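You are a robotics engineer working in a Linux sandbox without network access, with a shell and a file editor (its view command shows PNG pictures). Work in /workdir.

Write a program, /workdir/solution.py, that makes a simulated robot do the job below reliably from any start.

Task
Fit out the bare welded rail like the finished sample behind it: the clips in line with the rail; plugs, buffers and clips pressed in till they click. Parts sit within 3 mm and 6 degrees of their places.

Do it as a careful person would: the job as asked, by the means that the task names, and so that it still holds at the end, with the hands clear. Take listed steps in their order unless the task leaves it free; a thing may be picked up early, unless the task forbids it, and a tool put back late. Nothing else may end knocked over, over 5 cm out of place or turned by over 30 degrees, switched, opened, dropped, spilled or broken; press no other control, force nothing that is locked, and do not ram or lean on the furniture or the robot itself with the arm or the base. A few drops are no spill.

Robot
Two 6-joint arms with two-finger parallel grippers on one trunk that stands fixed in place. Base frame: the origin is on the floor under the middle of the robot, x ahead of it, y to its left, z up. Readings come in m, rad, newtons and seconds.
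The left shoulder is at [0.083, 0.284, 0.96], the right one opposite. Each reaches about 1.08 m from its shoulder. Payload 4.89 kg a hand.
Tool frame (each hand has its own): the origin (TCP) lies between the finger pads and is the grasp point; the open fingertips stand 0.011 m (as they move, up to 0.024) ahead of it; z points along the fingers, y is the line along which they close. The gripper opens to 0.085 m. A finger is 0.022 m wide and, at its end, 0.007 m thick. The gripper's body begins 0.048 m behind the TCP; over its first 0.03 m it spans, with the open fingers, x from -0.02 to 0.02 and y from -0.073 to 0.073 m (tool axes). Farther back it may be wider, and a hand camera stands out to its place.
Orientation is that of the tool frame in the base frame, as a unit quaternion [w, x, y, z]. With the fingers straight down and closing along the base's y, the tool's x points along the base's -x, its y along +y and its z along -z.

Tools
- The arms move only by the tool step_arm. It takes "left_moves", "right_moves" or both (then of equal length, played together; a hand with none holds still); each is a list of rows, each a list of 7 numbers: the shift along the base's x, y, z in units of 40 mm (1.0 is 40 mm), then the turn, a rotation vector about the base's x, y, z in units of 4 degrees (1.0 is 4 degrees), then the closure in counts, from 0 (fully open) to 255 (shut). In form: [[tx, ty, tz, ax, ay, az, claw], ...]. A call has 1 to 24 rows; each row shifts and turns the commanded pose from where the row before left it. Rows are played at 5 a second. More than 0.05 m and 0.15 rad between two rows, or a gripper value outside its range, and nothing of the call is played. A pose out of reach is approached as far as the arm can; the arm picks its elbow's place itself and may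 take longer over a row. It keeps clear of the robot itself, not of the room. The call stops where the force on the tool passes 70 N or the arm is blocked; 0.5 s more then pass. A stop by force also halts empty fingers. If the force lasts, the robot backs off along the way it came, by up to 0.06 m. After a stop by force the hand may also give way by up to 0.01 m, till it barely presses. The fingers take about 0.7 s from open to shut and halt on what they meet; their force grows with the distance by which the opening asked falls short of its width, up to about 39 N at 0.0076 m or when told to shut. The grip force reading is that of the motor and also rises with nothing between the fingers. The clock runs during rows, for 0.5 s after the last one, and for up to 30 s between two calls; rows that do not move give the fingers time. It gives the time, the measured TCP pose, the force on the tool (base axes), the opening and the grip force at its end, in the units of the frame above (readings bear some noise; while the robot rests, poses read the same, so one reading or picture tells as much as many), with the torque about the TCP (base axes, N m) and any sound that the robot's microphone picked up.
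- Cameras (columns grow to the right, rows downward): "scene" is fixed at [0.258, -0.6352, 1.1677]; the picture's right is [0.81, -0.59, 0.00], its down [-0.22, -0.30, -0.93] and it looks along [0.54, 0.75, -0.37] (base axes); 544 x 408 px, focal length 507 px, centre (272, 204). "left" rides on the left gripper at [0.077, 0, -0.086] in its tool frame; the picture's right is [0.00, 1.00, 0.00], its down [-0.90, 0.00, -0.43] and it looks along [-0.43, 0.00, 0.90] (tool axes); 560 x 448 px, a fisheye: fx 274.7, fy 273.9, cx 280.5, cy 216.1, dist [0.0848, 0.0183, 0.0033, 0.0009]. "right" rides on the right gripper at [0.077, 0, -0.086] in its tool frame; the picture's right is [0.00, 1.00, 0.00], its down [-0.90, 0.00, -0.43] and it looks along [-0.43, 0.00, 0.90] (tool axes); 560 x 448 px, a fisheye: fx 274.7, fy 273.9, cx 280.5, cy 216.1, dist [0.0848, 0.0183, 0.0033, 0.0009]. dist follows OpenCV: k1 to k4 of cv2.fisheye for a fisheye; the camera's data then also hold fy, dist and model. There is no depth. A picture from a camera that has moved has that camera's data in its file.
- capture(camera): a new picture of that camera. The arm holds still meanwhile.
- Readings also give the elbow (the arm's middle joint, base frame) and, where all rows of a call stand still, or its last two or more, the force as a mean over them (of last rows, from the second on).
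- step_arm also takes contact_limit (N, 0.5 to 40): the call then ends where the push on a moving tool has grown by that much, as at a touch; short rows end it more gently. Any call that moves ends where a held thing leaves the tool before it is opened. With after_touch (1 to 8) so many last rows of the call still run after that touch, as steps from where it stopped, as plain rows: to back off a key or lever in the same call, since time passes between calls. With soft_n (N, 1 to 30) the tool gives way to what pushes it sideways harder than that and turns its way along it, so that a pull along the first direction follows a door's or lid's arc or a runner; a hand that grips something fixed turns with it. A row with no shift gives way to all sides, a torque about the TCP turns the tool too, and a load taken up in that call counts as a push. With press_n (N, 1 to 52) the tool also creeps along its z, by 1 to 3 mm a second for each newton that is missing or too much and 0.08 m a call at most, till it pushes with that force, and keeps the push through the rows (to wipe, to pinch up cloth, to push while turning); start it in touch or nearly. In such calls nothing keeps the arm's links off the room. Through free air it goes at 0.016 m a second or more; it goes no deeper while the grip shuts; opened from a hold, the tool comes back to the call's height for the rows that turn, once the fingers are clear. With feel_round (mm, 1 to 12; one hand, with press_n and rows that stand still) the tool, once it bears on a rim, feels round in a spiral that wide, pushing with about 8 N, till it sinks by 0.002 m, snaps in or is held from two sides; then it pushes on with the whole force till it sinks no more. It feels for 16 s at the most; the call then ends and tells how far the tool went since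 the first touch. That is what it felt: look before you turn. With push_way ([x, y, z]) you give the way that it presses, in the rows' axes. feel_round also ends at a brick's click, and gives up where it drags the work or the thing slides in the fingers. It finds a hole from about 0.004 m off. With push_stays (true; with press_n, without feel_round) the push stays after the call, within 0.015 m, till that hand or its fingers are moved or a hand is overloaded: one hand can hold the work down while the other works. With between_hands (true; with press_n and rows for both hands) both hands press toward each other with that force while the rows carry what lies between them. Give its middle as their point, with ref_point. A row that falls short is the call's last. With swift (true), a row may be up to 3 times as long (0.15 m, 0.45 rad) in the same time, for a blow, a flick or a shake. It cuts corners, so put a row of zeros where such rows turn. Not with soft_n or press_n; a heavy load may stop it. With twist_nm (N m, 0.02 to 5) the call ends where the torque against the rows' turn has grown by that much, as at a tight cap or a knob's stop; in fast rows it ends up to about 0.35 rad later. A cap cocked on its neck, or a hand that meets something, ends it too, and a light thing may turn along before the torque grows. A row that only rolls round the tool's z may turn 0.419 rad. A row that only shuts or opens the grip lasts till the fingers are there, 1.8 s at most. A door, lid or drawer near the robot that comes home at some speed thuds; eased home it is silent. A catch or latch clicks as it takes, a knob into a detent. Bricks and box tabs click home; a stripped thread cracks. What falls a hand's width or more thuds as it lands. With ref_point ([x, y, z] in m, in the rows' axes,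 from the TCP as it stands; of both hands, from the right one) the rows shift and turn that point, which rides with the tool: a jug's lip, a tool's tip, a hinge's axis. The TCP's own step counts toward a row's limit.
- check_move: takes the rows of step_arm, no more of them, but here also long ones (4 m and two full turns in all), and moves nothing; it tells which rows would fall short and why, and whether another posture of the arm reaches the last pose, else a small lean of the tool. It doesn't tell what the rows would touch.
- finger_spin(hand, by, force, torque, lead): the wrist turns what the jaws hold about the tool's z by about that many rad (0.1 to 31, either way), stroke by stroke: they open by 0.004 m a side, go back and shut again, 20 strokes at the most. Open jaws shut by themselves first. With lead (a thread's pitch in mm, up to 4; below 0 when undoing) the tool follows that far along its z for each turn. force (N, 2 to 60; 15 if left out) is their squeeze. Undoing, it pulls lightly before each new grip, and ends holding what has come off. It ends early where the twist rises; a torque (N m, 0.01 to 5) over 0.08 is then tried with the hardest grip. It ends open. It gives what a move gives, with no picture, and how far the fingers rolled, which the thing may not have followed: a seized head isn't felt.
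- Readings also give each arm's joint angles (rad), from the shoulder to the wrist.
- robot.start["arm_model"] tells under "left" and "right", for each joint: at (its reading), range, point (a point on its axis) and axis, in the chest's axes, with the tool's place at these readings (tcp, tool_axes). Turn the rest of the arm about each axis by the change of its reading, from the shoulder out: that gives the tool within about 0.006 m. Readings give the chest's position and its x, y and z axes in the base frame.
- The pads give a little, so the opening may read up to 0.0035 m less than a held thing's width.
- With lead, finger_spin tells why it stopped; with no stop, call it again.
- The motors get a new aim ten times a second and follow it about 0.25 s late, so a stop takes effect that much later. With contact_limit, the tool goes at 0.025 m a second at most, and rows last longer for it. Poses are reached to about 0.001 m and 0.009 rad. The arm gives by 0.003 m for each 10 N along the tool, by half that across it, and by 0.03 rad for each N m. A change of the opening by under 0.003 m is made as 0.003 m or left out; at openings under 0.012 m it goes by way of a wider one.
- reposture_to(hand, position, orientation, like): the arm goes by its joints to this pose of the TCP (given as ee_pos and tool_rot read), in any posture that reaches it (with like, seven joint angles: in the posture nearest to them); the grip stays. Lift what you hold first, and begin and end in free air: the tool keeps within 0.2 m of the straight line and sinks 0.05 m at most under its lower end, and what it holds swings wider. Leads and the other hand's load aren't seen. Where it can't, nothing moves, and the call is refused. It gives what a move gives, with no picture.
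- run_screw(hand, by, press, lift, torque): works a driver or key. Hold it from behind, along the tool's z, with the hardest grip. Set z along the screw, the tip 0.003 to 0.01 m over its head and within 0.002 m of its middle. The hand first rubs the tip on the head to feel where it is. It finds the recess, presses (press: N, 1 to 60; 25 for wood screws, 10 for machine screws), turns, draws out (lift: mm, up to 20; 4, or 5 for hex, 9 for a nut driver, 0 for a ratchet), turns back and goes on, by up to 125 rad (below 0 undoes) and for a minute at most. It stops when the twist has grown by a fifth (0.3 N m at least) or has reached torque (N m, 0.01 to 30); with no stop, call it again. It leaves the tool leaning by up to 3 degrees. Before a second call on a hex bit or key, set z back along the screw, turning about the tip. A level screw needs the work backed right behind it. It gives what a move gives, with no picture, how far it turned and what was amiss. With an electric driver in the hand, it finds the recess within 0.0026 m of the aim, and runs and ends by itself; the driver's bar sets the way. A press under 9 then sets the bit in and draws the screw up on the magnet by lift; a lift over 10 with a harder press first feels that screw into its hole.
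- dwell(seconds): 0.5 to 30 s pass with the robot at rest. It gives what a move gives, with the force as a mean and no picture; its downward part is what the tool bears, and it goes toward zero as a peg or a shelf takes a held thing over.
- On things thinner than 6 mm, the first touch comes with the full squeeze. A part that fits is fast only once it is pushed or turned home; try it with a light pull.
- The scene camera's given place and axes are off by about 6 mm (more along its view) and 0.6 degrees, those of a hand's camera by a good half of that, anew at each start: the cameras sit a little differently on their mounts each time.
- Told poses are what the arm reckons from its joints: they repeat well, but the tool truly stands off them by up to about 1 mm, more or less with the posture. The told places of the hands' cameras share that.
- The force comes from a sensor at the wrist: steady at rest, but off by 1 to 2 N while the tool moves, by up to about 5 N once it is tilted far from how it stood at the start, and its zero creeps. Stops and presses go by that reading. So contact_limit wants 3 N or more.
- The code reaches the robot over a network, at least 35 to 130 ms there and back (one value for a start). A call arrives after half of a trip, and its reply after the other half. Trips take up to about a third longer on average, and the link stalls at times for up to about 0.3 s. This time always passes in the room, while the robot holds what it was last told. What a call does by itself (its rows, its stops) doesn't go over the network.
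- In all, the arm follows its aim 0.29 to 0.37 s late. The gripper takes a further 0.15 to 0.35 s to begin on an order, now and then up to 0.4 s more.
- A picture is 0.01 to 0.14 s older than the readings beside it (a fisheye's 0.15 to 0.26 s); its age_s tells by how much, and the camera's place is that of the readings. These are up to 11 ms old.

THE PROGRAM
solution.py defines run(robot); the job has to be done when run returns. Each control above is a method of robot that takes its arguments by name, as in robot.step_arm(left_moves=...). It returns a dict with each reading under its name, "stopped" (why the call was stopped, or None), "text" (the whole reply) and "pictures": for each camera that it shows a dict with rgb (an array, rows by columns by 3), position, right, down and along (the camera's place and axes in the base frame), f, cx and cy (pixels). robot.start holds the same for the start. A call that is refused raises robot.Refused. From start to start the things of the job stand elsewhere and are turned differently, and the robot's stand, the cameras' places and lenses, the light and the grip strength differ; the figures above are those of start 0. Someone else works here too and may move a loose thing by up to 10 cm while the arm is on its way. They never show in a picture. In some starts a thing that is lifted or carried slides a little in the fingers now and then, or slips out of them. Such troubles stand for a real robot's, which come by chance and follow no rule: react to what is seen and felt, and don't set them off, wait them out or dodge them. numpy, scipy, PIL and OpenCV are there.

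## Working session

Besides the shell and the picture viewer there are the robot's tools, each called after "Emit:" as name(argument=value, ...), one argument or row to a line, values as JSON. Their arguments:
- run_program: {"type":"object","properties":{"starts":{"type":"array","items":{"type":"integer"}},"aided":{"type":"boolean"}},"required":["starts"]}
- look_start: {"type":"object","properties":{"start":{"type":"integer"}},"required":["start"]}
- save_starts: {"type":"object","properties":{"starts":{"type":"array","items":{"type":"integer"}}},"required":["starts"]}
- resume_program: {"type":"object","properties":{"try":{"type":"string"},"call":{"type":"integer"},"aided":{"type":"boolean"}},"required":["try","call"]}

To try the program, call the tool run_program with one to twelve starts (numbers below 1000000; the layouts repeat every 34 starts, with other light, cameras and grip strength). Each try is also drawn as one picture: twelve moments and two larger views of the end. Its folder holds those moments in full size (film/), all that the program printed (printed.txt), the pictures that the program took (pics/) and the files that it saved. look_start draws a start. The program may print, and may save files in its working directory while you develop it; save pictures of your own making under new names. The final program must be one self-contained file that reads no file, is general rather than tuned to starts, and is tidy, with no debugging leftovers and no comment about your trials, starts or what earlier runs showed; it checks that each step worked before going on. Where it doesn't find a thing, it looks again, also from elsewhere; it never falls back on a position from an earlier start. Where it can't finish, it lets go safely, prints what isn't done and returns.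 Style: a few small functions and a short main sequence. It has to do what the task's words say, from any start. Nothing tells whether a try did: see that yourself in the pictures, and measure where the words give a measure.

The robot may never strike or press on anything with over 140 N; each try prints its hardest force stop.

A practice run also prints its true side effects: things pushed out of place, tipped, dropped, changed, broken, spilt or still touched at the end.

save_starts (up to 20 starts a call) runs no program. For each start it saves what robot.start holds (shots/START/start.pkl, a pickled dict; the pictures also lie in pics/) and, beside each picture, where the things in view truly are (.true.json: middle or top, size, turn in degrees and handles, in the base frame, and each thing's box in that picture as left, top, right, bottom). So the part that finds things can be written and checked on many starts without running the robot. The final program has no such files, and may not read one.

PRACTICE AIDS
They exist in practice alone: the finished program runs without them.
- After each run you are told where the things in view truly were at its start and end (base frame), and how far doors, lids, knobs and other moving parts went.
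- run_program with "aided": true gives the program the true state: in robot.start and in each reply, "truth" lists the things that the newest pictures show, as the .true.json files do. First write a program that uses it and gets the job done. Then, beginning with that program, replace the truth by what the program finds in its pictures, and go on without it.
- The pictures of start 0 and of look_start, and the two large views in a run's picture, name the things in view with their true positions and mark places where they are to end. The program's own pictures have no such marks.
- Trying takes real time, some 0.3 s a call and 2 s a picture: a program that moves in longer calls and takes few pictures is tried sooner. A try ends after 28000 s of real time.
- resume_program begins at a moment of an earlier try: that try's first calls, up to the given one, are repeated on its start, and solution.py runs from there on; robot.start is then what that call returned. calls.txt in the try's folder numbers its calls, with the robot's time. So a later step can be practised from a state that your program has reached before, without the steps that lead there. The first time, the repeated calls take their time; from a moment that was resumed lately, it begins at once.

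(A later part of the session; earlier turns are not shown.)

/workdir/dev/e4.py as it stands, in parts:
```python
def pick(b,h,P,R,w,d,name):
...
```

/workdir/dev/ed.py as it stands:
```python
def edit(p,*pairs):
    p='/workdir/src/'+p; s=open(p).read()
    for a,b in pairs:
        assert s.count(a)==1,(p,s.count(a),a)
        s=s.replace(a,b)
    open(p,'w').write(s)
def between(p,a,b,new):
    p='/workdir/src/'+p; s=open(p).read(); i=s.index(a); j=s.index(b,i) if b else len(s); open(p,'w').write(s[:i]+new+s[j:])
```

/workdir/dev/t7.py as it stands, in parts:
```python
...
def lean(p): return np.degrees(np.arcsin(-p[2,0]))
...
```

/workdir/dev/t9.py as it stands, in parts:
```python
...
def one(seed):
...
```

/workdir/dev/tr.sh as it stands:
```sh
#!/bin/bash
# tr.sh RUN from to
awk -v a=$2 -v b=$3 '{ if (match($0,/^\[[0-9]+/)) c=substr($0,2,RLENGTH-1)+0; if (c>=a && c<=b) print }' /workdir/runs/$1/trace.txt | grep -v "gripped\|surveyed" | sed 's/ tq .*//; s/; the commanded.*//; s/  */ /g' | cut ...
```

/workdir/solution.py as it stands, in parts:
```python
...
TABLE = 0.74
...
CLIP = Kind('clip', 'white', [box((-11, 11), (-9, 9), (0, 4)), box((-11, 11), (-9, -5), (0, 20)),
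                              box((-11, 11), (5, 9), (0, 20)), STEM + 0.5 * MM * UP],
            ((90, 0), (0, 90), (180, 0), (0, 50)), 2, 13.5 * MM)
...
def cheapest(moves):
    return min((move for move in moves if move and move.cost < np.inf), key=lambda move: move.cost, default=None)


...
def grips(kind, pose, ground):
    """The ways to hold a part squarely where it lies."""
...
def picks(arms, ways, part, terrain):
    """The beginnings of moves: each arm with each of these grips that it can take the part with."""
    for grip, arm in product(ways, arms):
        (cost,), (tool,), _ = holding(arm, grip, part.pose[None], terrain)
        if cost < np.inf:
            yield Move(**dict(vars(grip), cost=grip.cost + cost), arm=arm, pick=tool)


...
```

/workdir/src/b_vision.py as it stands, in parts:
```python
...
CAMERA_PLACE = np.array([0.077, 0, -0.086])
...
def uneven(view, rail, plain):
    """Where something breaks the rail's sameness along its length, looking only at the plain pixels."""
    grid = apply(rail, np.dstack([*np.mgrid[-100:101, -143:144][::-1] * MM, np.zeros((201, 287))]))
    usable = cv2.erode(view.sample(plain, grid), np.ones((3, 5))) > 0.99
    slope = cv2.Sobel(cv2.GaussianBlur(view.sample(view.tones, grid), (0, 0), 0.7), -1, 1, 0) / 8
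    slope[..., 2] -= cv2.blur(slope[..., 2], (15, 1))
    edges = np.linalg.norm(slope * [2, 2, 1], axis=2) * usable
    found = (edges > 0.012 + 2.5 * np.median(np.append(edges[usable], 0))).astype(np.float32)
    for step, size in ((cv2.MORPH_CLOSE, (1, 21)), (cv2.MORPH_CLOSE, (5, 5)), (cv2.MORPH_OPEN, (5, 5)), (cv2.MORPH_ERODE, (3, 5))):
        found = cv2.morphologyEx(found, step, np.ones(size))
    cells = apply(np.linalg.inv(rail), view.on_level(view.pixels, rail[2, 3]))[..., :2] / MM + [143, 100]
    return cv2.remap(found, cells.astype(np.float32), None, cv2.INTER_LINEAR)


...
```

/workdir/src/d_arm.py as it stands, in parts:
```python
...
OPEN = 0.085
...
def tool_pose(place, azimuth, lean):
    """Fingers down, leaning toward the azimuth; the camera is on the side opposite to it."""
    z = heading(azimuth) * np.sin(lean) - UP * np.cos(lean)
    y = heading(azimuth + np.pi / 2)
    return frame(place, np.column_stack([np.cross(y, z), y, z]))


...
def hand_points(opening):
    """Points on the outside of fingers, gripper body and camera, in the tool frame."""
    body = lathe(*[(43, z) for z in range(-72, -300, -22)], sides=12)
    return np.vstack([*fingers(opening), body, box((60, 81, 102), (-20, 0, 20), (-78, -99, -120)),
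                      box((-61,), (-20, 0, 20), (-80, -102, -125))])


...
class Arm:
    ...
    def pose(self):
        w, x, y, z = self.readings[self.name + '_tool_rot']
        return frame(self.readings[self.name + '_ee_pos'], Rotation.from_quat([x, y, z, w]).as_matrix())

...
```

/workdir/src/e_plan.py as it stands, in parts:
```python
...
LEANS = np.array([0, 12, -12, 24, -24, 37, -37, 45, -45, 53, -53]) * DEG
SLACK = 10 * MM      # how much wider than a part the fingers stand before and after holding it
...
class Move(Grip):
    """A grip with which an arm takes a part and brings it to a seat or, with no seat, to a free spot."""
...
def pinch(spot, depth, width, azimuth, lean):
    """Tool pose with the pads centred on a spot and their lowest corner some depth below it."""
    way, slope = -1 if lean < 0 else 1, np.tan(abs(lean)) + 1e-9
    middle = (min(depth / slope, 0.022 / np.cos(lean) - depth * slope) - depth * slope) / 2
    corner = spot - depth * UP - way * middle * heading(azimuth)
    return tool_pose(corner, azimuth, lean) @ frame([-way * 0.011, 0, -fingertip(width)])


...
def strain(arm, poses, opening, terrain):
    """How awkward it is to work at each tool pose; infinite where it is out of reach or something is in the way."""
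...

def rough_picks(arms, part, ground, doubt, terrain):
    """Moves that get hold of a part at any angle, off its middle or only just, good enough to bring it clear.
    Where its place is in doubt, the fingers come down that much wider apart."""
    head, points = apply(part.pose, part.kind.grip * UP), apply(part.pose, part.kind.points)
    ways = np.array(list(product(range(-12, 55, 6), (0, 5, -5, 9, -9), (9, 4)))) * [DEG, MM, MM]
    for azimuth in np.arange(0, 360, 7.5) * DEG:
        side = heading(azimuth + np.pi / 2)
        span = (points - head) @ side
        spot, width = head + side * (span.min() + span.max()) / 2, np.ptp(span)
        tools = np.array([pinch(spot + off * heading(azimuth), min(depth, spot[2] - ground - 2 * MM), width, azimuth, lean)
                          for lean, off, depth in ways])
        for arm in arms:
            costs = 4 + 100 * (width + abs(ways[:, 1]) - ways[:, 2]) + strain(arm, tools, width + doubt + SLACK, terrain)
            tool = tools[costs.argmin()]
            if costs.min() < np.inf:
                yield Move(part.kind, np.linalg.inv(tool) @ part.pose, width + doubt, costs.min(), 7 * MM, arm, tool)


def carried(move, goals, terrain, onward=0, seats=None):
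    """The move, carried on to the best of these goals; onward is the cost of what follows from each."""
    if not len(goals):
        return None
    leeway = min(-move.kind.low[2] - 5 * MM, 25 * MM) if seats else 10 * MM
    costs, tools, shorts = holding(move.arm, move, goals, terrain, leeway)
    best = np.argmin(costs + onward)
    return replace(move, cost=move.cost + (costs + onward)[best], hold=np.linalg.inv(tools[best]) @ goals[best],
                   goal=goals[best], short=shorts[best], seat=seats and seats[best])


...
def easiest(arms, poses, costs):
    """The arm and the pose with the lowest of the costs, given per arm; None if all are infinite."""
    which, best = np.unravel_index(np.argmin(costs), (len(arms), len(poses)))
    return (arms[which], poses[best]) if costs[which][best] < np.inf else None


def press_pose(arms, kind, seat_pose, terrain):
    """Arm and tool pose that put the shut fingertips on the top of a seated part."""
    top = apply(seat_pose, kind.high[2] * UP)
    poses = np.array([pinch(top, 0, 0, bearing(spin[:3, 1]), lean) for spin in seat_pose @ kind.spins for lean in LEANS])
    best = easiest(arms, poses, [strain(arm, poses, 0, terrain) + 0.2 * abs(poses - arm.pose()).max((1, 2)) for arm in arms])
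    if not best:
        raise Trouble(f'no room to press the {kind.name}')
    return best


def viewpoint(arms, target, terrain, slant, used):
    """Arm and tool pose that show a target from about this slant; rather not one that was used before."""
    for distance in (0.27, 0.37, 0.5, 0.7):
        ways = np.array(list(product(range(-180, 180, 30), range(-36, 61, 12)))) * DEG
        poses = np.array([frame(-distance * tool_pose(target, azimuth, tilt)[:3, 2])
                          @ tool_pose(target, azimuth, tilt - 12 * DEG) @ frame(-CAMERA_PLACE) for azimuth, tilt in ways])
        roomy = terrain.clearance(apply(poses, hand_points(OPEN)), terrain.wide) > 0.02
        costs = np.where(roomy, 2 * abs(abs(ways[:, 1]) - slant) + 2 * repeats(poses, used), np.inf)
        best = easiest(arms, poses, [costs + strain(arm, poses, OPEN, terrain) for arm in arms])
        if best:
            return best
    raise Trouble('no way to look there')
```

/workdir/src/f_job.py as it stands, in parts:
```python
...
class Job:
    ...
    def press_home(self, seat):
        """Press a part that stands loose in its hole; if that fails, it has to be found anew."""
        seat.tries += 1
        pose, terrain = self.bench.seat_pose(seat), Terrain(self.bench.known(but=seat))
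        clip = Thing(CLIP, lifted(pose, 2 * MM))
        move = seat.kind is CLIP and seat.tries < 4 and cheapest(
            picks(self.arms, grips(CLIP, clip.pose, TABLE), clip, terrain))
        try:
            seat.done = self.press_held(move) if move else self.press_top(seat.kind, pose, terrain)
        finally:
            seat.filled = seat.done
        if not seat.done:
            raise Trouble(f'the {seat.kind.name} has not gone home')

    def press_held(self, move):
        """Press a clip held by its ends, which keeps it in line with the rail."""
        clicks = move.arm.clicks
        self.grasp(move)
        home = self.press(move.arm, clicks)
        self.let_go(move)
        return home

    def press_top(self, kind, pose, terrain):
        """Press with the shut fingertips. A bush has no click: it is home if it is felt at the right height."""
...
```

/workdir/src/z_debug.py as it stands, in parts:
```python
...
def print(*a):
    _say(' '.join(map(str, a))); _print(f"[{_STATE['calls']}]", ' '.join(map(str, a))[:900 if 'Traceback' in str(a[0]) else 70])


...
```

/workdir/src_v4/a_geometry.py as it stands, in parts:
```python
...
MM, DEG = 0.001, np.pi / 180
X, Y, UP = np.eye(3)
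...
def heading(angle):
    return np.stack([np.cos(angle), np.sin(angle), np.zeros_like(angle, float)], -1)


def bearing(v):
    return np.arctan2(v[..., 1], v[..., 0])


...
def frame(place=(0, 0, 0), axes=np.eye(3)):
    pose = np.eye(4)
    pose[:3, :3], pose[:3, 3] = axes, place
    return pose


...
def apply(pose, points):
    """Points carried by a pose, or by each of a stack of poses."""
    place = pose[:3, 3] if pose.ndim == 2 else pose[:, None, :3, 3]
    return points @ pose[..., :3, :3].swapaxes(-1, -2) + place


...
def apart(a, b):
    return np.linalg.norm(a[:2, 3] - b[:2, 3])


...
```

```bash
cd /workdir/dev; cat > t12.py <<'E'
import t9,lib
from t9 import *
old=lib.rough_picks
def rp(*a):
    r=list(old(*a)); print(len(r),[(m.arm.name,round(m.cost,1),round(lean(m.pick)),round(np.degrees(bearing(m.pick[:3,1]))-90)) for m in r]); 
    arms,part,ground,doubt,T=a
    print([len(list(old(arms,part,ground,d,T))) for d in (0.012,.008,.004,0)])
    return r
lib.rough_picks=rp
print(t9.one(25))
E
python3 t12.py
```

```text
11 [('left', np.float64(7.3), 54, 0), ('left', np.float64(7.8), 54, 8), ('left', np.float64(8.7), 54, 15), ('left', np.float64(10.0), 54, -60), ('left', np.float64(8.2), 54, -53), ('left', np.float64(7.8), 54, -45), ('left', np.float64(7.5), 54, -38), ('left', np.float64(7.2), 54, -30), ('left', np.float64(6.9), 54, -22), ('left', np.float64(6.7), 54, -15), ('left', np.float64(6.9), 54, -8)]
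[11, 11, 11, 11]
25 L17 clip rest0 at [1051.85  107.74  789.  ] x77 rail [-37.82 -15.  ] 13s NOPLAN
```

```bash
cd /workdir/dev; sed -i 's/range(-12, 55, 6)/range(-13, 54, 6)/' ../src/e_plan.py; export OMP_NUM_THREADS=1 OPENBLAS_NUM_THREADS=1; python3 t9.py 25 42 46 | cut -c1-120;  python3 t10.py 5 10 13 16 17 22 34 38 41 47 50 61 67 74 89 92 94 | tail -1; cd ..; python3 dev/build.py debug; awk 'length>120{print FILENAME": "FNR": "length}' src/[a-f]*.py
```

```text
25 L17 clip rest0 at [1052.  108.  789.] x77 rail [-38. -15.] 5s NOPLAN
42 L3 buffer rest1 at [991.  -9. 794.] x-4 rail [-12.   6.] 18s R~47>90/10.6 R-37>0/2.1
46 L17 buffer rest2 at [1010.  -31.  793.] x-41 rail [107.  -0.] 4s NOPLAN
NOPLAN 4 of 17 22 47 67 74
debug 1518 lines
src/b_vision.py: 116: 131
src/c_find.py: 25: 126
src/e_plan.py: 108: 123
src/e_plan.py: 111: 121
src/e_plan.py: 187: 121
src/e_plan.py: 188: 125
src/e_plan.py: 199: 122
```

```bash
cd /workdir/dev; python3 - <<'E'
from ed import *
between('e_plan.py','def rough_picks','def carried','''def rough_picks(arms, part, ground, doubt, terrain):
    """Moves that get hold of a part at any angle, off its middle or only just, good enough to bring it clear.
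    Where its place is in doubt, the fingers come down that much wider apart."""
    head, points = apply(part.pose, part.kind.grip * UP), apply(part.pose, part.kind.points)
    depths = np.minimum([9 * MM, 4 * MM], head[2] - ground - 2 * MM)
    ways = np.array(list(product(np.arange(-13, 54, 6) * DEG, np.array([0, 5, -5, 9, -9]) * MM, depths)))
    for azimuth in np.arange(0, 360, 7.5) * DEG:
        side = heading(azimuth + np.pi / 2)
        span = (points - head) @ side
        spot, width = head + side * (span.min() + span.max()) / 2, np.ptp(span)
        tools = np.array([pinch(spot + off * heading(azimuth), deep, width, azimuth, lean) for lean, off, deep in ways])
        above = apply(tools, hand_points(OPEN))[..., 2].min(1) > ground - 5 * MM
        poorness = np.where(above, 4 + 100 * (width + abs(ways[:, 1]) - ways[:, 2]), np.inf)
        for arm in arms:
            costs = poorness + strain(arm, tools, width + doubt + SLACK, terrain)
            tool = tools[costs.argmin()]
            if costs.min() < np.inf:
                yield Move(part.kind, np.linalg.inv(tool) @ part.pose, width + doubt, costs.min(), 7 * MM, arm, tool)


''')
edit('e_plan.py',
('''    poses = np.array([pinch(top, 0, 0, bearing(spin[:3, 1]), lean) for spin in seat_pose @ kind.spins for lean in LEANS])
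    best = easiest(arms, poses, [strain(arm, poses, 0, terrain) + 0.2 * abs(poses - arm.pose()).max((1, 2)) for arm in arms])
''','''    azimuths = bearing((seat_pose @ kind.spins)[:, :3, 1])
    poses = np.array([pinch(top, 0, 0, azimuth, lean) for azimuth, lean in product(azimuths, LEANS)])
    costs = [strain(arm, poses, 0, terrain) + 0.2 * abs(poses - arm.pose()).max((1, 2)) for arm in arms]
    best = easiest(arms, poses, costs)
'''),
('''    for distance in (0.27, 0.37, 0.5, 0.7):
        ways = np.array(list(product(range(-180, 180, 30), range(-36, 61, 12)))) * DEG
        poses = np.array([frame(-distance * tool_pose(target, azimuth, tilt)[:3, 2])
                          @ tool_pose(target, azimuth, tilt - 12 * DEG) @ frame(-CAMERA_PLACE) for azimuth, tilt in ways])
''','''    ways = np.array(list(product(range(-180, 180, 30), range(-36, 61, 12)))) * DEG
    for distance in (0.27, 0.37, 0.5, 0.7):
        poses = np.array([tool_pose(target - distance * tool_pose(target, *way)[:3, 2], *(way - [0, 12 * DEG]))
                          for way in ways]) @ frame(-CAMERA_PLACE)
'''))
edit('b_vision.py',
('''    for step, size in ((cv2.MORPH_CLOSE, (1, 21)), (cv2.MORPH_CLOSE, (5, 5)), (cv2.MORPH_OPEN, (5, 5)), (cv2.MORPH_ERODE, (3, 5))):
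''','''    for step, size in ((cv2.MORPH_CLOSE, (1, 21)), (cv2.MORPH_CLOSE, (5, 5)),
                       (cv2.MORPH_OPEN, (5, 5)), (cv2.MORPH_ERODE, (3, 5))):
'''))
E
export OMP_NUM_THREADS=1 OPENBLAS_NUM_THREADS=1; python3 t9.py 25 42 46 3 7 11| cut -c1-120;  python3 t10.py 5 10 13 16 17 22 34 38 41 47 50 61 67 74 89 92 94 | tail -1; cd ..; python3 dev/build.py debug; awk 'length>120{print FILENAME": "FNR": "length}' src/[a-f]*.py
```

```text
25 L17 clip rest0 at [1052.  108.  789.] x77 rail [-38. -15.] 4s L~47>90/10.1 L-37>0/1.7
42 L3 buffer rest1 at [991.  -9. 794.] x-4 rail [-12.   6.] 14s R~47>90/10.6 R-37>0/2.1
46 L17 buffer rest2 at [1010.  -31.  793.] x-41 rail [107.  -0.] 3s NOPLAN
3 L27 bush rest0 at [883.  -8. 803.] x105 rail [ 90. -13.] 29s L~23>0/7.3 L37>0/0.5
7 L32 bush rest1 at [911. 129. 790.] x-114 rail [-74.  -2.] 12s L~35>82/10.1 L45>0/1.4
11 L4 bush rest1 at [856.  72. 790.] x-91 rail [-63.  -1.] 14s R~41>0/7.9 L12>0/0.2
NOPLAN 4 of 17 22 47 67 74
debug 1523 lines
src/c_find.py: 25: 126
```

```bash
cd /workdir/dev; python3 - <<'E'
from ed import *
edit('f_job.py',
('''        move = seat.kind is CLIP and seat.tries < 4 and cheapest(
            picks(self.arms, grips(CLIP, clip.pose, TABLE), clip, terrain))
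        try:
            seat.done = self.press_held(move) if move else self.press_top(seat.kind, pose, terrain)
''','''        move = seat.kind is CLIP and cheapest(picks(self.arms, grips(CLIP, clip.pose, TABLE), clip, terrain))
        try:
            seat.done = move and self.press_held(move) or self.press_top(seat.kind, pose, terrain)
'''))
E
cd ..; python3 dev/build.py debug; python3 -m pyflakes solution.py 2>/dev/null | head; rm -rf src_v5; cp -r src src_v5
```

```text
debug 1522 lines
```

Emit:
run_program(
  starts=[137,138,139,140,141,142,143,144,145,146,148,149],
  aided=false,
)

```text
start 137: the program ran to its end; ended at 530 s after 262 calls; force stops 0; side effects: none; picture: runs/020_start137/film.png
truly, at the start (base frame, m): welded rail middle [0.897, -0.008, 0.79], turned 89.0 degrees; collar bush middle [0.817, 0.03, 0.763], turned -179.0 degrees; collar bush middle [0.694, -0.042, 0.763], turned 163.0 degrees; tube plug middle [0.627, 0.06, 0.751], turned 58.0 degrees; rubber buffer middle [0.827, 0.11, 0.751], turned 43.0 degrees; cable clip middle [0.7, 0.125, 0.763], turned -90.0 degrees; tube plug middle [0.768, -0.139, 0.751], turned 173.0 degrees; rubber buffer middle [0.767, 0.254, 0.751], turned -19.0 degrees; cable clip middle [0.7, 0.075, 0.763], turned -90.0 degrees; bush block middle [0.7, -0.15, 0.761], turned -90.0 degrees; clip block middle [0.7, 0.15, 0.749], turned -90.0 degrees
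truly, at the end (base frame, m): welded rail middle [0.896, -0.009, 0.79], turned 89.0 degrees; collar bush middle [0.894, -0.075, 0.767], turned -129.0 degrees; collar bush middle [0.898, 0.101, 0.767], turned -126.0 degrees; tube plug middle [0.899, 0.161, 0.838], turned 89.0 degrees; rubber buffer middle [0.895, -0.031, 0.784], turned -38.0 degrees; cable clip middle [0.896, 0.013, 0.785], turned -91.0 degrees; tube plug middle [0.892, -0.179, 0.813], turned 179.0 degrees; rubber buffer middle [0.897, 0.057, 0.784], turned -162.0 degrees; cable clip middle [0.893, -0.119, 0.785], turned -92.0 degrees
[158] Trouble: missed the buffer
[262] The rail is fitted out like the sample.
[262] END t=530 cpu=119

start 138: the program ran to its end; ended at 468 s after 249 calls; force stops 0; side effects: none; picture: runs/020_start138/film.png
truly, at the start (base frame, m): welded rail middle [0.87, 0.035, 0.79], turned -95.0 degrees; collar bush middle [0.7, -0.356, 0.763], turned 127.0 degrees; collar bush middle [0.634, -0.279, 0.763], turned -34.0 degrees; tube plug middle [0.767, 0.026, 0.751], turned -81.0 degrees; rubber buffer middle [0.708, 0.04, 0.751], turned -152.0 degrees; cable clip middle [0.767, 0.255, 0.763], turned -93.0 degrees; tube plug middle [0.657, -0.195, 0.751], turned -13.0 degrees; rubber buffer middle [0.769, -0.116, 0.751], turned -65.0 degrees; cable clip middle [0.765, 0.205, 0.763], turned -93.0 degrees; clip block middle [0.769, 0.28, 0.749], turned -93.0 degrees; bush block middle [0.7, -0.1, 0.761], turned -90.0 degrees
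truly, at the end (base frame, m): welded rail middle [0.87, 0.035, 0.79], turned -95.0 degrees; collar bush middle [0.861, -0.075, 0.767], turned -135.0 degrees; collar bush middle [0.876, 0.1, 0.767], turned -52.0 degrees; tube plug middle [0.884, 0.204, 0.813], turned -95.0 degrees; rubber buffer middle [0.872, 0.057, 0.784], turned 116.0 degrees; cable clip middle [0.868, 0.013, 0.785], turned -95.0 degrees; tube plug middle [0.856, -0.135, 0.838], turned -5.0 degrees; rubber buffer middle [0.865, -0.031, 0.784], turned -174.0 degrees; cable clip middle [0.879, 0.144, 0.785], turned -94.0 degrees
[249] The rail is fitted out like the sample.
[249] END t=468 cpu=68

start 139: the program ran to its end; ended at 501 s after 280 calls; force stops 0; side effects: none; picture: runs/020_start139/film.png
truly, at the start (base frame, m): welded rail middle [0.985, -0.022, 0.79], turned -97.0 degrees; collar bush middle [0.738, -0.024, 0.763], turned -43.0 degrees; collar bush middle [0.863, -0.033, 0.763], turned 21.0 degrees; tube plug middle [0.864, -0.217, 0.751], turned 63.0 degrees; rubber buffer middle [0.863, 0.257, 0.751], turned 137.0 degrees; cable clip middle [0.761, 0.147, 0.763], turned -81.0 degrees; tube plug middle [0.735, -0.352, 0.751], turned -174.0 degrees; rubber buffer middle [0.886, 0.079, 0.751], turned 130.0 degrees; cable clip middle [0.806, 0.009, 0.749], turned -67.0 degrees; clip block middle [0.757, 0.172, 0.749], turned -81.0 degrees; bush block middle [0.8, -0.15, 0.761], turned -90.0 degrees
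truly, at the end (base frame, m): welded rail middle [0.984, -0.023, 0.79], turned -97.0 degrees; collar bush middle [0.992, 0.043, 0.767], turned -91.0 degrees; collar bush middle [0.972, -0.132, 0.767], turned -35.0 degrees; tube plug middle [0.965, -0.191, 0.838], turned 83.0 degrees; rubber buffer middle [0.977, -0.088, 0.784], turned 173.0 degrees; cable clip middle [0.982, -0.044, 0.785], turned -97.0 degrees; tube plug middle [1.004, 0.146, 0.813], turned -97.0 degrees; rubber buffer middle [0.987, -0.001, 0.784], turned 129.0 degrees; cable clip middle [0.997, 0.087, 0.785], turned 84.0 degrees
[280] The rail is fitted out like the sample.
[280] END t=501 cpu=63

start 140: the program ran to its end; ended at 554 s after 280 calls; force stops 0; side effects: none; picture: runs/020_start140/film.png
truly, at the start (base frame, m): welded rail middle [0.855, 0.011, 0.79], turned -91.0 degrees; collar bush middle [0.706, 0.231, 0.763], turned -42.0 degrees; collar bush middle [0.705, 0.178, 0.763], turned -145.0 degrees; tube plug middle [0.746, -0.176, 0.751], turned 23.0 degrees; rubber buffer middle [0.708, 0.41, 0.751], turned 38.0 degrees; cable clip middle [0.817, 0.303, 0.763], turned -75.0 degrees; tube plug middle [0.643, -0.168, 0.751], turned 172.0 degrees; rubber buffer middle [0.626, -0.073, 0.751], turned 74.0 degrees; cable clip middle [0.767, 0.196, 0.749], turned 63.0 degrees; bush block middle [0.7, -0.05, 0.761], turned -90.0 degrees; clip block middle [0.811, 0.327, 0.749], turned -75.0 degrees
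truly, at the end (base frame, m): welded rail middle [0.853, 0.009, 0.79], turned -91.0 degrees; collar bush middle [0.853, 0.075, 0.767], turned -103.0 degrees; collar bush middle [0.851, -0.101, 0.767], turned 140.0 degrees; tube plug middle [0.851, -0.161, 0.838], turned -1.0 degrees; rubber buffer middle [0.853, 0.031, 0.784], turned 165.0 degrees; cable clip middle [0.852, -0.013, 0.785], turned -91.0 degrees; tube plug middle [0.854, 0.179, 0.813], turned 180.0 degrees; rubber buffer middle [0.852, -0.057, 0.784], turned 145.0 degrees; cable clip middle [0.854, 0.119, 0.785], turned 90.0 degrees
[280] The rail is fitted out like the sample.
[280] END t=554 cpu=80

start 141: the program ran to its end; ended at 564 s after 290 calls; force stops 0; side effects: none; picture: runs/020_start141/film.png
truly, at the start (base frame, m): welded rail middle [0.887, 0.055, 0.79], turned -90.0 degrees; collar bush middle [0.657, 0.079, 0.763], turned 123.0 degrees; collar bush middle [0.754, 0.008, 0.763], turned -89.0 degrees; tube plug middle [0.639, -0.242, 0.751], turned 14.0 degrees; rubber buffer middle [0.807, 0.036, 0.751], turned -128.0 degrees; cable clip middle [0.713, 0.249, 0.763], turned -108.0 degrees; tube plug middle [0.774, -0.146, 0.751], turned -69.0 degrees; rubber buffer middle [0.625, -0.079, 0.751], turned 46.0 degrees; cable clip middle [0.722, 0.126, 0.749], turned -59.0 degrees; clip block middle [0.72, 0.273, 0.749], turned -108.0 degrees; bush block middle [0.7, -0.05, 0.761], turned -90.0 degrees
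truly, at the end (base frame, m): welded rail middle [0.886, 0.055, 0.79], turned -90.0 degrees; collar bush middle [0.886, 0.12, 0.767], turned 83.0 degrees; collar bush middle [0.887, -0.055, 0.767], turned -92.0 degrees; tube plug middle [0.886, -0.115, 0.838], turned 0.0 degrees; rubber buffer middle [0.886, -0.011, 0.784], turned -153.0 degrees; cable clip middle [0.886, 0.033, 0.785], turned -90.0 degrees; tube plug middle [0.886, 0.225, 0.813], turned 0.0 degrees; rubber buffer middle [0.886, 0.077, 0.784], turned 170.0 degrees; cable clip middle [0.886, 0.165, 0.785], turned 92.0 degrees; clip block middle [0.72, 0.273, 0.749], turned -108.0 degrees
[25] Trouble: the plug has slipped out of the fingers
[290] The rail is fitted out like the sample.
[290] END t=564 cpu=76

start 142: the program ran to its end; ended at 477 s after 254 calls; force stops 0; side effects: none; picture: runs/020_start142/film.png
truly, at the start (base frame, m): welded rail middle [0.901, -0.019, 0.79], turned 86.0 degrees; collar bush middle [0.62, -0.138, 0.763], turned -117.0 degrees; collar bush middle [0.662, -0.25, 0.763], turned 30.0 degrees; tube plug middle [0.902, -0.278, 0.751], turned 154.0 degrees; rubber buffer middle [0.638, 0.268, 0.751], turned -34.0 degrees; cable clip middle [0.742, 0.166, 0.763], turned -101.0 degrees; tube plug middle [0.76, -0.331, 0.751], turned 0.0 degrees; rubber buffer middle [0.818, 0.016, 0.751], turned -46.0 degrees; cable clip middle [0.692, -0.031, 0.749], turned 56.0 degrees; bush block middle [0.7, -0.15, 0.761], turned -90.0 degrees; clip block middle [0.747, 0.19, 0.749], turned -101.0 degrees
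truly, at the end (base frame, m): welded rail middle [0.899, -0.019, 0.79], turned 85.0 degrees; collar bush middle [0.894, -0.085, 0.767], turned -80.0 degrees; collar bush middle [0.908, 0.09, 0.767], turned 27.0 degrees; tube plug middle [0.913, 0.15, 0.838], turned 85.0 degrees; rubber buffer middle [0.897, -0.041, 0.784], turned -155.0 degrees; cable clip middle [0.901, 0.003, 0.785], turned -94.0 degrees; tube plug middle [0.885, -0.188, 0.813], turned -5.0 degrees; rubber buffer middle [0.904, 0.047, 0.784], turned 140.0 degrees; cable clip middle [0.89, -0.129, 0.785], turned 86.0 degrees
[254] The rail is fitted out like the sample.
[254] END t=477 cpu=61

start 143: the program ran to its end; ended at 578 s after 314 calls; force stops 0; side effects: none; picture: runs/020_start143/film.png
truly, at the start (base frame, m): welded rail middle [0.993, -0.063, 0.79], turned 103.0 degrees; collar bush middle [0.793, -0.059, 0.763], turned -81.0 degrees; collar bush middle [0.72, 0.019, 0.763], turned 124.0 degrees; tube plug middle [0.794, -0.356, 0.751], turned -110.0 degrees; rubber buffer middle [0.916, 0.201, 0.751], turned -66.0 degrees; cable clip middle [0.862, 0.051, 0.749], turned 65.0 degrees; tube plug middle [0.749, -0.25, 0.751], turned -31.0 degrees; rubber buffer middle [0.86, 0.291, 0.751], turned -79.0 degrees; cable clip middle [0.805, -0.002, 0.749], turned 109.0 degrees; bush block middle [0.8, -0.15, 0.761], turned -90.0 degrees; clip block middle [0.8, 0.15, 0.749], turned -90.0 degrees
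truly, at the end (base frame, m): welded rail middle [0.993, -0.063, 0.79], turned 103.0 degrees; collar bush middle [1.009, -0.127, 0.767], turned -91.0 degrees; collar bush middle [0.968, 0.045, 0.767], turned 157.0 degrees; tube plug middle [1.032, -0.228, 0.813], turned -77.0 degrees; rubber buffer middle [0.998, -0.084, 0.784], turned -110.0 degrees; cable clip middle [0.988, -0.041, 0.785], turned 103.0 degrees; tube plug middle [0.954, 0.103, 0.838], turned 13.0 degrees; rubber buffer middle [0.978, 0.002, 0.784], turned 178.0 degrees; cable clip middle [1.019, -0.17, 0.785], turned 103.0 degrees
[314] The rail is fitted out like the sample.
[314] END t=578 cpu=67

start 144: the program ran to its end; ended at 438 s after 254 calls; force stops 0; side effects: none; picture: runs/020_start144/film.png
truly, at the start (base frame, m): welded rail middle [0.89, 0.087, 0.79], turned -86.0 degrees; collar bush middle [0.626, 0.01, 0.763], turned -151.0 degrees; collar bush middle [0.74, -0.177, 0.763], turned 133.0 degrees; tube plug middle [0.785, 0.122, 0.751], turned 1.0 degrees; rubber buffer middle [0.784, 0.393, 0.751], turned -42.0 degrees; cable clip middle [0.691, 0.275, 0.763], turned -106.0 degrees; tube plug middle [0.879, -0.213, 0.751], turned -118.0 degrees; rubber buffer middle [0.61, 0.304, 0.751], turned -36.0 degrees; cable clip middle [0.79, 0.07, 0.749], turned -70.0 degrees; bush block middle [0.7, 0.0, 0.761], turned -90.0 degrees; clip block middle [0.698, 0.299, 0.749], turned -106.0 degrees
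truly, at the end (base frame, m): welded rail middle [0.887, 0.088, 0.79], turned -85.0 degrees; collar bush middle [0.882, 0.153, 0.767], turned 170.0 degrees; collar bush middle [0.896, -0.022, 0.767], turned 134.0 degrees; tube plug middle [0.873, 0.257, 0.813], turned 4.0 degrees; rubber buffer middle [0.885, 0.11, 0.784], turned 140.0 degrees; cable clip middle [0.889, 0.066, 0.785], turned -86.0 degrees; tube plug middle [0.901, -0.082, 0.838], turned -86.0 degrees; rubber buffer middle [0.893, 0.022, 0.784], turned -168.0 degrees; cable clip middle [0.878, 0.197, 0.785], turned 95.0 degrees; clip block middle [0.698, 0.299, 0.749], turned -106.0 degrees
[254] The rail is fitted out like the sample.
[254] END t=438 cpu=49

start 145: the program ran to its end; ended at 551 s after 296 calls; force stops 0; side effects: none; picture: runs/020_start145/film.png
truly, at the start (base frame, m): welded rail middle [0.954, -0.035, 0.79], turned 89.0 degrees; collar bush middle [0.807, 0.043, 0.763], turned 1.0 degrees; collar bush middle [0.801, -0.203, 0.763], turned 160.0 degrees; tube plug middle [0.955, -0.334, 0.751], turned 37.0 degrees; rubber buffer middle [0.827, 0.116, 0.751], turned -32.0 degrees; cable clip middle [0.717, 0.178, 0.763], turned -67.0 degrees; tube plug middle [0.71, -0.245, 0.751], turned 38.0 degrees; rubber buffer middle [0.779, -0.008, 0.751], turned -51.0 degrees; cable clip middle [0.855, -0.019, 0.749], turned -107.0 degrees; clip block middle [0.708, 0.201, 0.749], turned -67.0 degrees; bush block middle [0.75, -0.1, 0.761], turned -90.0 degrees
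truly, at the end (base frame, m): welded rail middle [0.954, -0.035, 0.79], turned 89.0 degrees; collar bush middle [0.957, 0.075, 0.767], turned 1.0 degrees; collar bush middle [0.952, -0.101, 0.767], turned -146.0 degrees; tube plug middle [0.958, 0.135, 0.838], turned 89.0 degrees; rubber buffer middle [0.953, -0.057, 0.784], turned -100.0 degrees; cable clip middle [0.954, -0.013, 0.785], turned -91.0 degrees; tube plug middle [0.949, -0.205, 0.813], turned 88.0 degrees; rubber buffer middle [0.955, 0.031, 0.784], turned 147.0 degrees; cable clip middle [0.951, -0.145, 0.785], turned 89.0 degrees
[296] The rail is fitted out like the sample.
[296] END t=551 cpu=74

start 146: the program ran to its end; ended at 741 s after 325 calls; force stops 0; side effects: none; picture: runs/020_start146/film.png
truly, at the start (base frame, m): welded rail middle [0.868, -0.113, 0.79], turned 78.0 degrees; collar bush middle [0.748, -0.081, 0.763], turned 174.0 degrees; collar bush middle [0.66, -0.38, 0.763], turned 103.0 degrees; tube plug middle [0.727, -0.32, 0.751], turned 68.0 degrees; rubber buffer middle [0.649, 0.145, 0.751], turned -23.0 degrees; cable clip middle [0.802, 0.135, 0.749], turned 21.0 degrees; tube plug middle [0.685, -0.25, 0.751], turned -60.0 degrees; rubber buffer middle [0.701, -0.035, 0.751], turned -8.0 degrees; cable clip middle [0.714, 0.009, 0.749], turned 95.0 degrees; clip block middle [0.7, 0.15, 0.749], turned -90.0 degrees; bush block middle [0.7, -0.15, 0.761], turned -90.0 degrees
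truly, at the end (base frame, m): welded rail middle [0.863, -0.113, 0.79], turned 76.0 degrees; collar bush middle [0.848, -0.177, 0.767], turned -155.0 degrees; collar bush middle [0.889, -0.006, 0.767], turned 115.0 degrees; tube plug middle [0.823, -0.278, 0.813], turned 77.0 degrees; rubber buffer middle [0.879, -0.049, 0.784], turned 135.0 degrees; cable clip middle [0.837, -0.22, 0.785], turned 77.0 degrees; tube plug middle [0.903, 0.052, 0.838], turned -14.0 degrees; rubber buffer middle [0.858, -0.134, 0.784], turned -101.0 degrees; cable clip middle [0.868, -0.092, 0.785], turned 76.0 degrees
[80] Trouble: missed the clip
[325] The rail is fitted out like the sample.
[325] END t=741 cpu=163

start 148: the program ran to its end; ended at 474 s after 269 calls; force stops 0; side effects: none; picture: runs/020_start148/film.png
truly, at the start (base frame, m): welded rail middle [0.896, 0.035, 0.79], turned -77.0 degrees; collar bush middle [0.753, -0.216, 0.763], turned -16.0 degrees; collar bush middle [0.76, 0.04, 0.763], turned -93.0 degrees; tube plug middle [0.687, -0.305, 0.751], turned -92.0 degrees; rubber buffer middle [0.649, 0.245, 0.751], turned -65.0 degrees; cable clip middle [0.7, 0.225, 0.763], turned -90.0 degrees; tube plug middle [0.758, -0.148, 0.751], turned 88.0 degrees; rubber buffer middle [0.763, 0.337, 0.751], turned 98.0 degrees; cable clip middle [0.701, 0.047, 0.749], turned -37.0 degrees; clip block middle [0.7, 0.25, 0.749], turned -90.0 degrees; bush block middle [0.7, -0.05, 0.761], turned -90.0 degrees
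truly, at the end (base frame, m): welded rail middle [0.893, 0.035, 0.79], turned -77.0 degrees; collar bush middle [0.918, -0.072, 0.767], turned -13.0 degrees; collar bush middle [0.878, 0.099, 0.767], turned -122.0 degrees; tube plug middle [0.931, -0.13, 0.838], turned -77.0 degrees; rubber buffer middle [0.908, -0.029, 0.784], turned -150.0 degrees; cable clip middle [0.898, 0.014, 0.785], turned -77.0 degrees; tube plug middle [0.855, 0.201, 0.813], turned 103.0 degrees; rubber buffer middle [0.888, 0.057, 0.784], turned 155.0 degrees; cable clip middle [0.868, 0.143, 0.785], turned 104.0 degrees; clip block middle [0.7, 0.25, 0.749], turned -90.0 degrees
[269] The rail is fitted out like the sample.
[269] END t=474 cpu=58

start 149: the program ran to its end; ended at 548 s after 307 calls; force stops 0; side effects: none; picture: runs/020_start149/film.png
truly, at the start (base frame, m): welded rail middle [0.999, -0.056, 0.79], turned -88.0 degrees; collar bush middle [0.758, -0.062, 0.763], turned -122.0 degrees; collar bush middle [0.738, 0.108, 0.763], turned 60.0 degrees; tube plug middle [0.826, -0.029, 0.751], turned -121.0 degrees; rubber buffer middle [0.735, 0.255, 0.751], turned -51.0 degrees; cable clip middle [0.828, 0.133, 0.763], turned -83.0 degrees; tube plug middle [0.869, -0.441, 0.751], turned -32.0 degrees; rubber buffer middle [0.958, 0.364, 0.751], turned -94.0 degrees; cable clip middle [0.834, 0.084, 0.763], turned -83.0 degrees; bush block middle [0.8, -0.15, 0.761], turned -90.0 degrees
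truly, at the end (base frame, m): welded rail middle [0.997, -0.057, 0.79], turned -88.0 degrees; collar bush middle [1.0, -0.167, 0.767], turned -149.0 degrees; collar bush middle [0.995, 0.009, 0.767], turned 18.0 degrees; tube plug middle [0.992, 0.113, 0.813], turned -88.0 degrees; rubber buffer middle [0.996, -0.035, 0.784], turned 145.0 degrees; cable clip middle [0.997, -0.079, 0.785], turned -89.0 degrees; tube plug middle [1.002, -0.227, 0.838], turned 2.0 degrees; rubber buffer middle [0.999, -0.123, 0.784], turned -136.0 degrees; cable clip middle [0.994, 0.053, 0.785], turned -88.0 degrees
[307] The rail is fitted out like the sample.
[307] END t=548 cpu=59
```

```bash
cd /workdir; ls runs/020_start137; cat > dev/chk.py <<'E'
# stdin: "START: <the 'truly, at the end' list>" per line, or compact rows
import sys,re,numpy as np
SE=[('plug',-170,.813),('clip',-110,.785),('bush',-66,.767),('buffer',-22,.784),('clip',22,.785),('buffer',66,.784),('bush',110,.767),('plug',170,.838)]
for l in sys.stdin:
    if ':' not in l: continue
    name,rest=l.split(':',1)
    T=[(m[0],np.array(eval(m[1])),float(m[2])) for m in re.findall(r'(\w+) middle (\[.*?\]), turned (-?[\d.]+)',rest)]
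    _,c,y=next(t for t in T if t[0]=='rail'); a=np.array([np.cos(np.radians(y)),np.sin(np.radians(y))])
    d=[];ang=[];dz=[]
    for k,x,z in SE:
        p=np.r_[c[:2]+a*x/1000,z]; t=min((t for t in T if t[0]==k),key=lambda t:np.linalg.norm(t[1]-p),default=(k,p+1,0))
        d.append(np.linalg.norm(t[1]-p)*1000); dz.append(abs(t[1][2]-z)*1000)
        if k in('clip','plug'): per=180 if k=='clip' else 90; ang.append(abs((t[2]-y+per/2)%per-per/2))
    print(name,f"worst place {max(d):.1f} mm (height {max(dz):.0f}), worst turn {max(ang):.0f} deg, rail z {c[2]}",'OK' if max(d)<3 and max(ang)<6 else 'FAIL')
E
python3 dev/chk.py <<'E'
137: welded rail middle [0.896, -0.009, 0.79], turned 89.0 degrees; collar bush middle [0.894, -0.075, 0.767], turned -129.0 degrees; collar bush middle [0.898, 0.101, 0.767], turned -126.0 degrees; tube plug middle [0.899, 0.161, 0.838], turned 89.0 degrees; rubber buffer middle [0.895, -0.031, 0.784], turned -38.0 degrees; cable clip middle [0.896, 0.013, 0.785], turned -91.0 degrees; tube plug middle [0.892, -0.179, 0.813], turned 179.0 degrees; rubber buffer middle [0.897, 0.057, 0.784], turned -162.0 degrees; cable clip middle [0.893, -0.119, 0.785], turned -92.0 degrees
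138: welded rail middle [0.87, 0.035, 0.79], turned -95.0 degrees; collar bush middle [0.861, -0.075, 0.767], turned -135.0 degrees; collar bush middle [0.876, 0.1, 0.767], turned -52.0 degrees; tube plug middle [0.884, 0.204, 0.813], turned -95.0 degrees; rubber buffer middle [0.872, 0.057, 0.784], turned 116.0 degrees; cable clip middle [0.868, 0.013, 0.785], turned -95.0 degrees; tube plug middle [0.856, -0.135, 0.838], turned -5.0 degrees; rubber buffer middle [0.865, -0.031, 0.784], turned -174.0 degrees; cable clip middle [0.879, 0.144, 0.785], turned -94.0 degrees
139: welded rail middle [0.984, -0.023, 0.79], turned -97.0 degrees; collar bush middle [0.992, 0.043, 0.767], turned -91.0 degrees; collar bush middle [0.972, -0.132, 0.767], turned -35.0 degrees; tube plug middle [0.965, -0.191, 0.838], turned 83.0 degrees; rubber buffer middle [0.977, -0.088, 0.784], turned 173.0 degrees; cable clip middle [0.982, -0.044, 0.785], turned -97.0 degrees; tube plug middle [1.004, 0.146, 0.813], turned -97.0 degrees; rubber buffer middle [0.987, -0.001, 0.784], turned 129.0 degrees; cable clip middle [0.997, 0.087, 0.785], turned 84.0 degrees
140: welded rail middle [0.853, 0.009, 0.79], turned -91.0 degrees; collar bush middle [0.853, 0.075, 0.767], turned -103.0 degrees; collar bush middle [0.851, -0.101, 0.767], turned 140.0 degrees; tube plug middle [0.851, -0.161, 0.838], turned -1.0 degrees; rubber buffer middle [0.853, 0.031, 0.784], turned 165.0 degrees; cable clip middle [0.852, -0.013, 0.785], turned -91.0 degrees; tube plug middle [0.854, 0.179, 0.813], turned 180.0 degrees; rubber buffer middle [0.852, -0.057, 0.784], turned 145.0 degrees; cable clip middle [0.854, 0.119, 0.785], turned 90.0 degrees
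141: welded rail middle [0.886, 0.055, 0.79], turned -90.0 degrees; collar bush middle [0.886, 0.12, 0.767], turned 83.0 degrees; collar bush middle [0.887, -0.055, 0.767], turned -92.0 degrees; tube plug middle [0.886, -0.115, 0.838], turned 0.0 degrees; rubber buffer middle [0.886, -0.011, 0.784], turned -153.0 degrees; cable clip middle [0.886, 0.033, 0.785], turned -90.0 degrees; tube plug middle [0.886, 0.225, 0.813], turned 0.0 degrees; rubber buffer middle [0.886, 0.077, 0.784], turned 170.0 degrees; cable clip middle [0.886, 0.165, 0.785], turned 92.0 degrees
142: welded rail middle [0.899, -0.019, 0.79], turned 85.0 degrees; collar bush middle [0.894, -0.085, 0.767], turned -80.0 degrees; collar bush middle [0.908, 0.09, 0.767], turned 27.0 degrees; tube plug middle [0.913, 0.15, 0.838], turned 85.0 degrees; rubber buffer middle [0.897, -0.041, 0.784], turned -155.0 degrees; cable clip middle [0.901, 0.003, 0.785], turned -94.0 degrees; tube plug middle [0.885, -0.188, 0.813], turned -5.0 degrees; rubber buffer middle [0.904, 0.047, 0.784], turned 140.0 degrees; cable clip middle [0.89, -0.129, 0.785], turned 86.0 degrees
143: welded rail middle [0.993, -0.063, 0.79], turned 103.0 degrees; collar bush middle [1.009, -0.127, 0.767], turned -91.0 degrees; collar bush middle [0.968, 0.045, 0.767], turned 157.0 degrees; tube plug middle [1.032, -0.228, 0.813], turned -77.0 degrees; rubber buffer middle [0.998, -0.084, 0.784], turned -110.0 degrees; cable clip middle [0.988, -0.041, 0.785], turned 103.0 degrees; tube plug middle [0.954, 0.103, 0.838], turned 13.0 degrees; rubber buffer middle [0.978, 0.002, 0.784], turned 178.0 degrees; cable clip middle [1.019, -0.17, 0.785], turned 103.0 degrees
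144: welded rail middle [0.887, 0.088, 0.79], turned -85.0 degrees; collar bush middle [0.882, 0.153, 0.767], turned 170.0 degrees; collar bush middle [0.896, -0.022, 0.767], turned 134.0 degrees; tube plug middle [0.873, 0.257, 0.813], turned 4.0 degrees; rubber buffer middle [0.885, 0.11, 0.784], turned 140.0 degrees; cable clip middle [0.889, 0.066, 0.785], turned -86.0 degrees; tube plug middle [0.901, -0.082, 0.838], turned -86.0 degrees; rubber buffer middle [0.893, 0.022, 0.784], turned -168.0 degrees; cable clip middle [0.878, 0.197, 0.785], turned 95.0 degrees
145: welded rail middle [0.954, -0.035, 0.79], turned 89.0 degrees; collar bush middle [0.957, 0.075, 0.767], turned 1.0 degrees; collar bush middle [0.952, -0.101, 0.767], turned -146.0 degrees; tube plug middle [0.958, 0.135, 0.838], turned 89.0 degrees; rubber buffer middle [0.953, -0.057, 0.784], turned -100.0 degrees; cable clip middle [0.954, -0.013, 0.785], turned -91.0 degrees; tube plug middle [0.949, -0.205, 0.813], turned 88.0 degrees; rubber buffer middle [0.955, 0.031, 0.784], turned 147.0 degrees; cable clip middle [0.951, -0.145, 0.785], turned 89.0 degrees
146: welded rail middle [0.863, -0.113, 0.79], turned 76.0 degrees; collar bush middle [0.848, -0.177, 0.767], turned -155.0 degrees; collar bush middle [0.889, -0.006, 0.767], turned 115.0 degrees; tube plug middle [0.823, -0.278, 0.813], turned 77.0 degrees; rubber buffer middle [0.879, -0.049, 0.784], turned 135.0 degrees; cable clip middle [0.837, -0.22, 0.785], turned 77.0 degrees; tube plug middle [0.903, 0.052, 0.838], turned -14.0 degrees; rubber buffer middle [0.858, -0.134, 0.784], turned -101.0 degrees; cable clip middle [0.868, -0.092, 0.785], turned 76.0 degrees
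148: welded rail middle [0.893, 0.035, 0.79], turned -77.0 degrees; collar bush middle [0.918, -0.072, 0.767], turned -13.0 degrees; collar bush middle [0.878, 0.099, 0.767], turned -122.0 degrees; tube plug middle [0.931, -0.13, 0.838], turned -77.0 degrees; rubber buffer middle [0.908, -0.029, 0.784], turned -150.0 degrees; cable clip middle [0.898, 0.014, 0.785], turned -77.0 degrees; tube plug middle [0.855, 0.201, 0.813], turned 103.0 degrees; rubber buffer middle [0.888, 0.057, 0.784], turned 155.0 degrees; cable clip middle [0.868, 0.143, 0.785], turned 104.0 degrees
149: welded rail middle [0.997, -0.057, 0.79], turned -88.0 degrees; collar bush middle [1.0, -0.167, 0.767], turned -149.0 degrees; collar bush middle [0.995, 0.009, 0.767], turned 18.0 degrees; tube plug middle [0.992, 0.113, 0.813], turned -88.0 degrees; rubber buffer middle [0.996, -0.035, 0.784], turned 145.0 degrees; cable clip middle [0.997, -0.079, 0.785], turned -89.0 degrees; tube plug middle [1.002, -0.227, 0.838], turned 2.0 degrees; rubber buffer middle [0.999, -0.123, 0.784], turned -136.0 degrees; cable clip middle [0.994, 0.053, 0.785], turned -88.0 degrees
E
cd runs; grep -h pressed 020_*/trace.txt | grep -c "click True"; grep -H pressed 020_*/trace.txt | grep -v "click True"; grep -h pressed 020_*/trace.txt | sed 's/.*\[\(.*\)\] click.*/\1/' | awk '{print $3}' | sort -n | tail -5 | tr '\n' ' '; echo; grep -H "STOP/HEARD" 020_*/trace.txt | cut -c1-150; for d in 020_*; do echo $d $(awk '/peck/{n++} !/peck/{if(n)printf n" "; n=0}' $d/trace.txt); done; bash ../dev/tr.sh 020_start141 14 50; bash ../dev/tr.sh 020_start146 66 130;  bash ../dev/tr.sh 020_start137 145 175
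```

```text
calls.txt
film
film.png
log.pkl
pics
printed.txt
solution.py
trace.txt
137 worst place 1.1 mm (height 0), worst turn 1 deg, rail z 0.79 OK
138 worst place 1.0 mm (height 0), worst turn 1 deg, rail z 0.79 OK
139 worst place 1.9 mm (height 0), worst turn 1 deg, rail z 0.79 OK
140 worst place 2.0 mm (height 0), worst turn 1 deg, rail z 0.79 OK
141 worst place 1.0 mm (height 0), worst turn 2 deg, rail z 0.79 OK
142 worst place 0.9 mm (height 0), worst turn 1 deg, rail z 0.79 OK
143 worst place 1.3 mm (height 0), worst turn 0 deg, rail z 0.79 OK
144 worst place 1.1 mm (height 0), worst turn 1 deg, rail z 0.79 OK
145 worst place 2.0 mm (height 0), worst turn 1 deg, rail z 0.79 OK
146 worst place 1.1 mm (height 0), worst turn 1 deg, rail z 0.79 OK
148 worst place 0.9 mm (height 0), worst turn 1 deg, rail z 0.79 OK
149 worst place 0.9 mm (height 0), worst turn 1 deg, rail z 0.79 OK
72
39.9 41.4 41.9 43.3 45.8 
020_start141/trace.txt:[25 67s] STOP/HEARD stopped in row 4 (right hand): the held thing left the tool; the commanded pose is now the measured one Non
020_start137 1 1 1 1 1 1 1 1
020_start138 1 1 1 1 3 1 1 1
020_start139 1 1 2 1 1 2 1 2
020_start140 1 3 1 1 1 1 1 1
020_start141 1 1 1 1 1 1 1 1
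020_start142 1 1 1 1 1 1 1 1
020_start143 1 1 1 1 1 3 1 1
020_start144 1 3 1 1 1 1 1 1
020_start145 1 1 1 1 1 1 1 1
020_start146 1 1 1 1 1 1 1 1
020_start148 1 1 1 1 1 1 1 1
020_start149 1 1 1 3 3 5 1 1
[15 44s] sighted [0, 1, 2, 3, 4, 5] [888.4 55.3 780.5] -90.2 
[18 55s] hover plug [ 638.7 -242.5 751.2] tilt 0 x 14 
[18 55s] move right cost 0.1 pick az 14 lean 12 -> [170. 0. 60.] [ 887.8 -114.7] az -0 lean 12 short 0.0
[25 67s] STOP/HEARD stopped in row 4 (right hand): the held thing left the tool
[25 67s] lifted load=[-0.2 0.6 -0.2]
Trouble: the plug has slipped out of the fingers
[32 82s] sighted [0, 1, 2, 3, 4, 5] [887.5 55.3 779.6] -90.2 
[35 92s] hover plug [ 643.1 -247.2 751.2] tilt 0 x 98 
[35 92s] move right cost 0.1 pick az 8 lean 12 -> [170. 0. 60.] [ 886.9 -114.7] az -0 lean 12 short 0.0
[42 105s] lifted load=[-1. 0. -1.6]
[44 109s] sighted [0, 1, 2, 3, 4, 5] [885.9 53.9 779.4] -90.2 
[71 131s] hover clip [714.8 9.1 749. ] tilt 90 x 95 
[74 152s] hover clip [713.5 8.6 749. ] tilt 90 x 95 
[74 152s] move right cost 2.1 pick az 5 lean -12 -> None [640. 0.] az 60 lean -12 short 0.0
Trouble: missed the clip
[88 191s] sighted [0, 1, 2, 3, 4, 5] [ 864.3 -114.2 779.5] 77.2 
[90 201s] hover clip [765.1 24.4 749. ] tilt 90 x 94 
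[90 201s] move right cost 2.1 pick az 4 lean -0 -> None [640. 0.] az 60 lean -0 short 0.0
[94 210s] lifted load=[-0.3 0.3 -0.6]
[102 229s] hover clip [642.5 4. 749. ] tilt 90 x 150 
[102 229s] move left cost 1.0 pick az 60 lean -45 -> [22. 0. 0.] [869.2 -92.8] az -13 lean 45 short 3.6
[107 239s] lifted load=[ 0.4 0. -0.7]
[109 245s] sighted [0, 1, 2, 3, 4, 5] [ 865.9 -112.9 780.5] 76.9 
[116 255s] peck [0. 0.] depth 7.1 off [-0.2 -0.1] f [ 0. -0.2 -0.3]
[130 282s] pressed [-4.1 -1.7 18.9] click True
[145 273s] touch left az -16 lean 24 height 2.2
[148 276s] pressed [-3. 0.6 16.9] click True
[152 283s] hover buffer [826.8 108.9 751. ] tilt 90 x 133 
[152 283s] move left cost 3.4 pick az 43 lean 12 -> None [ 640. -240.] az -60 lean 12 short 0.0
Trouble: missed the buffer
[164 309s] sighted [1, 2, 5] [894.5 -8.9 779.9] 88.7 
[167 318s] hover buffer [846.2 171.9 751. ] tilt 90 x -151 
[169 342s] hover buffer [846.2 171.7 751. ] tilt 90 x -151 
[169 342s] move left cost 8.0 pick az -15 lean 11 -> None [680. 360.] az -44 lean 11 short 0.0
```

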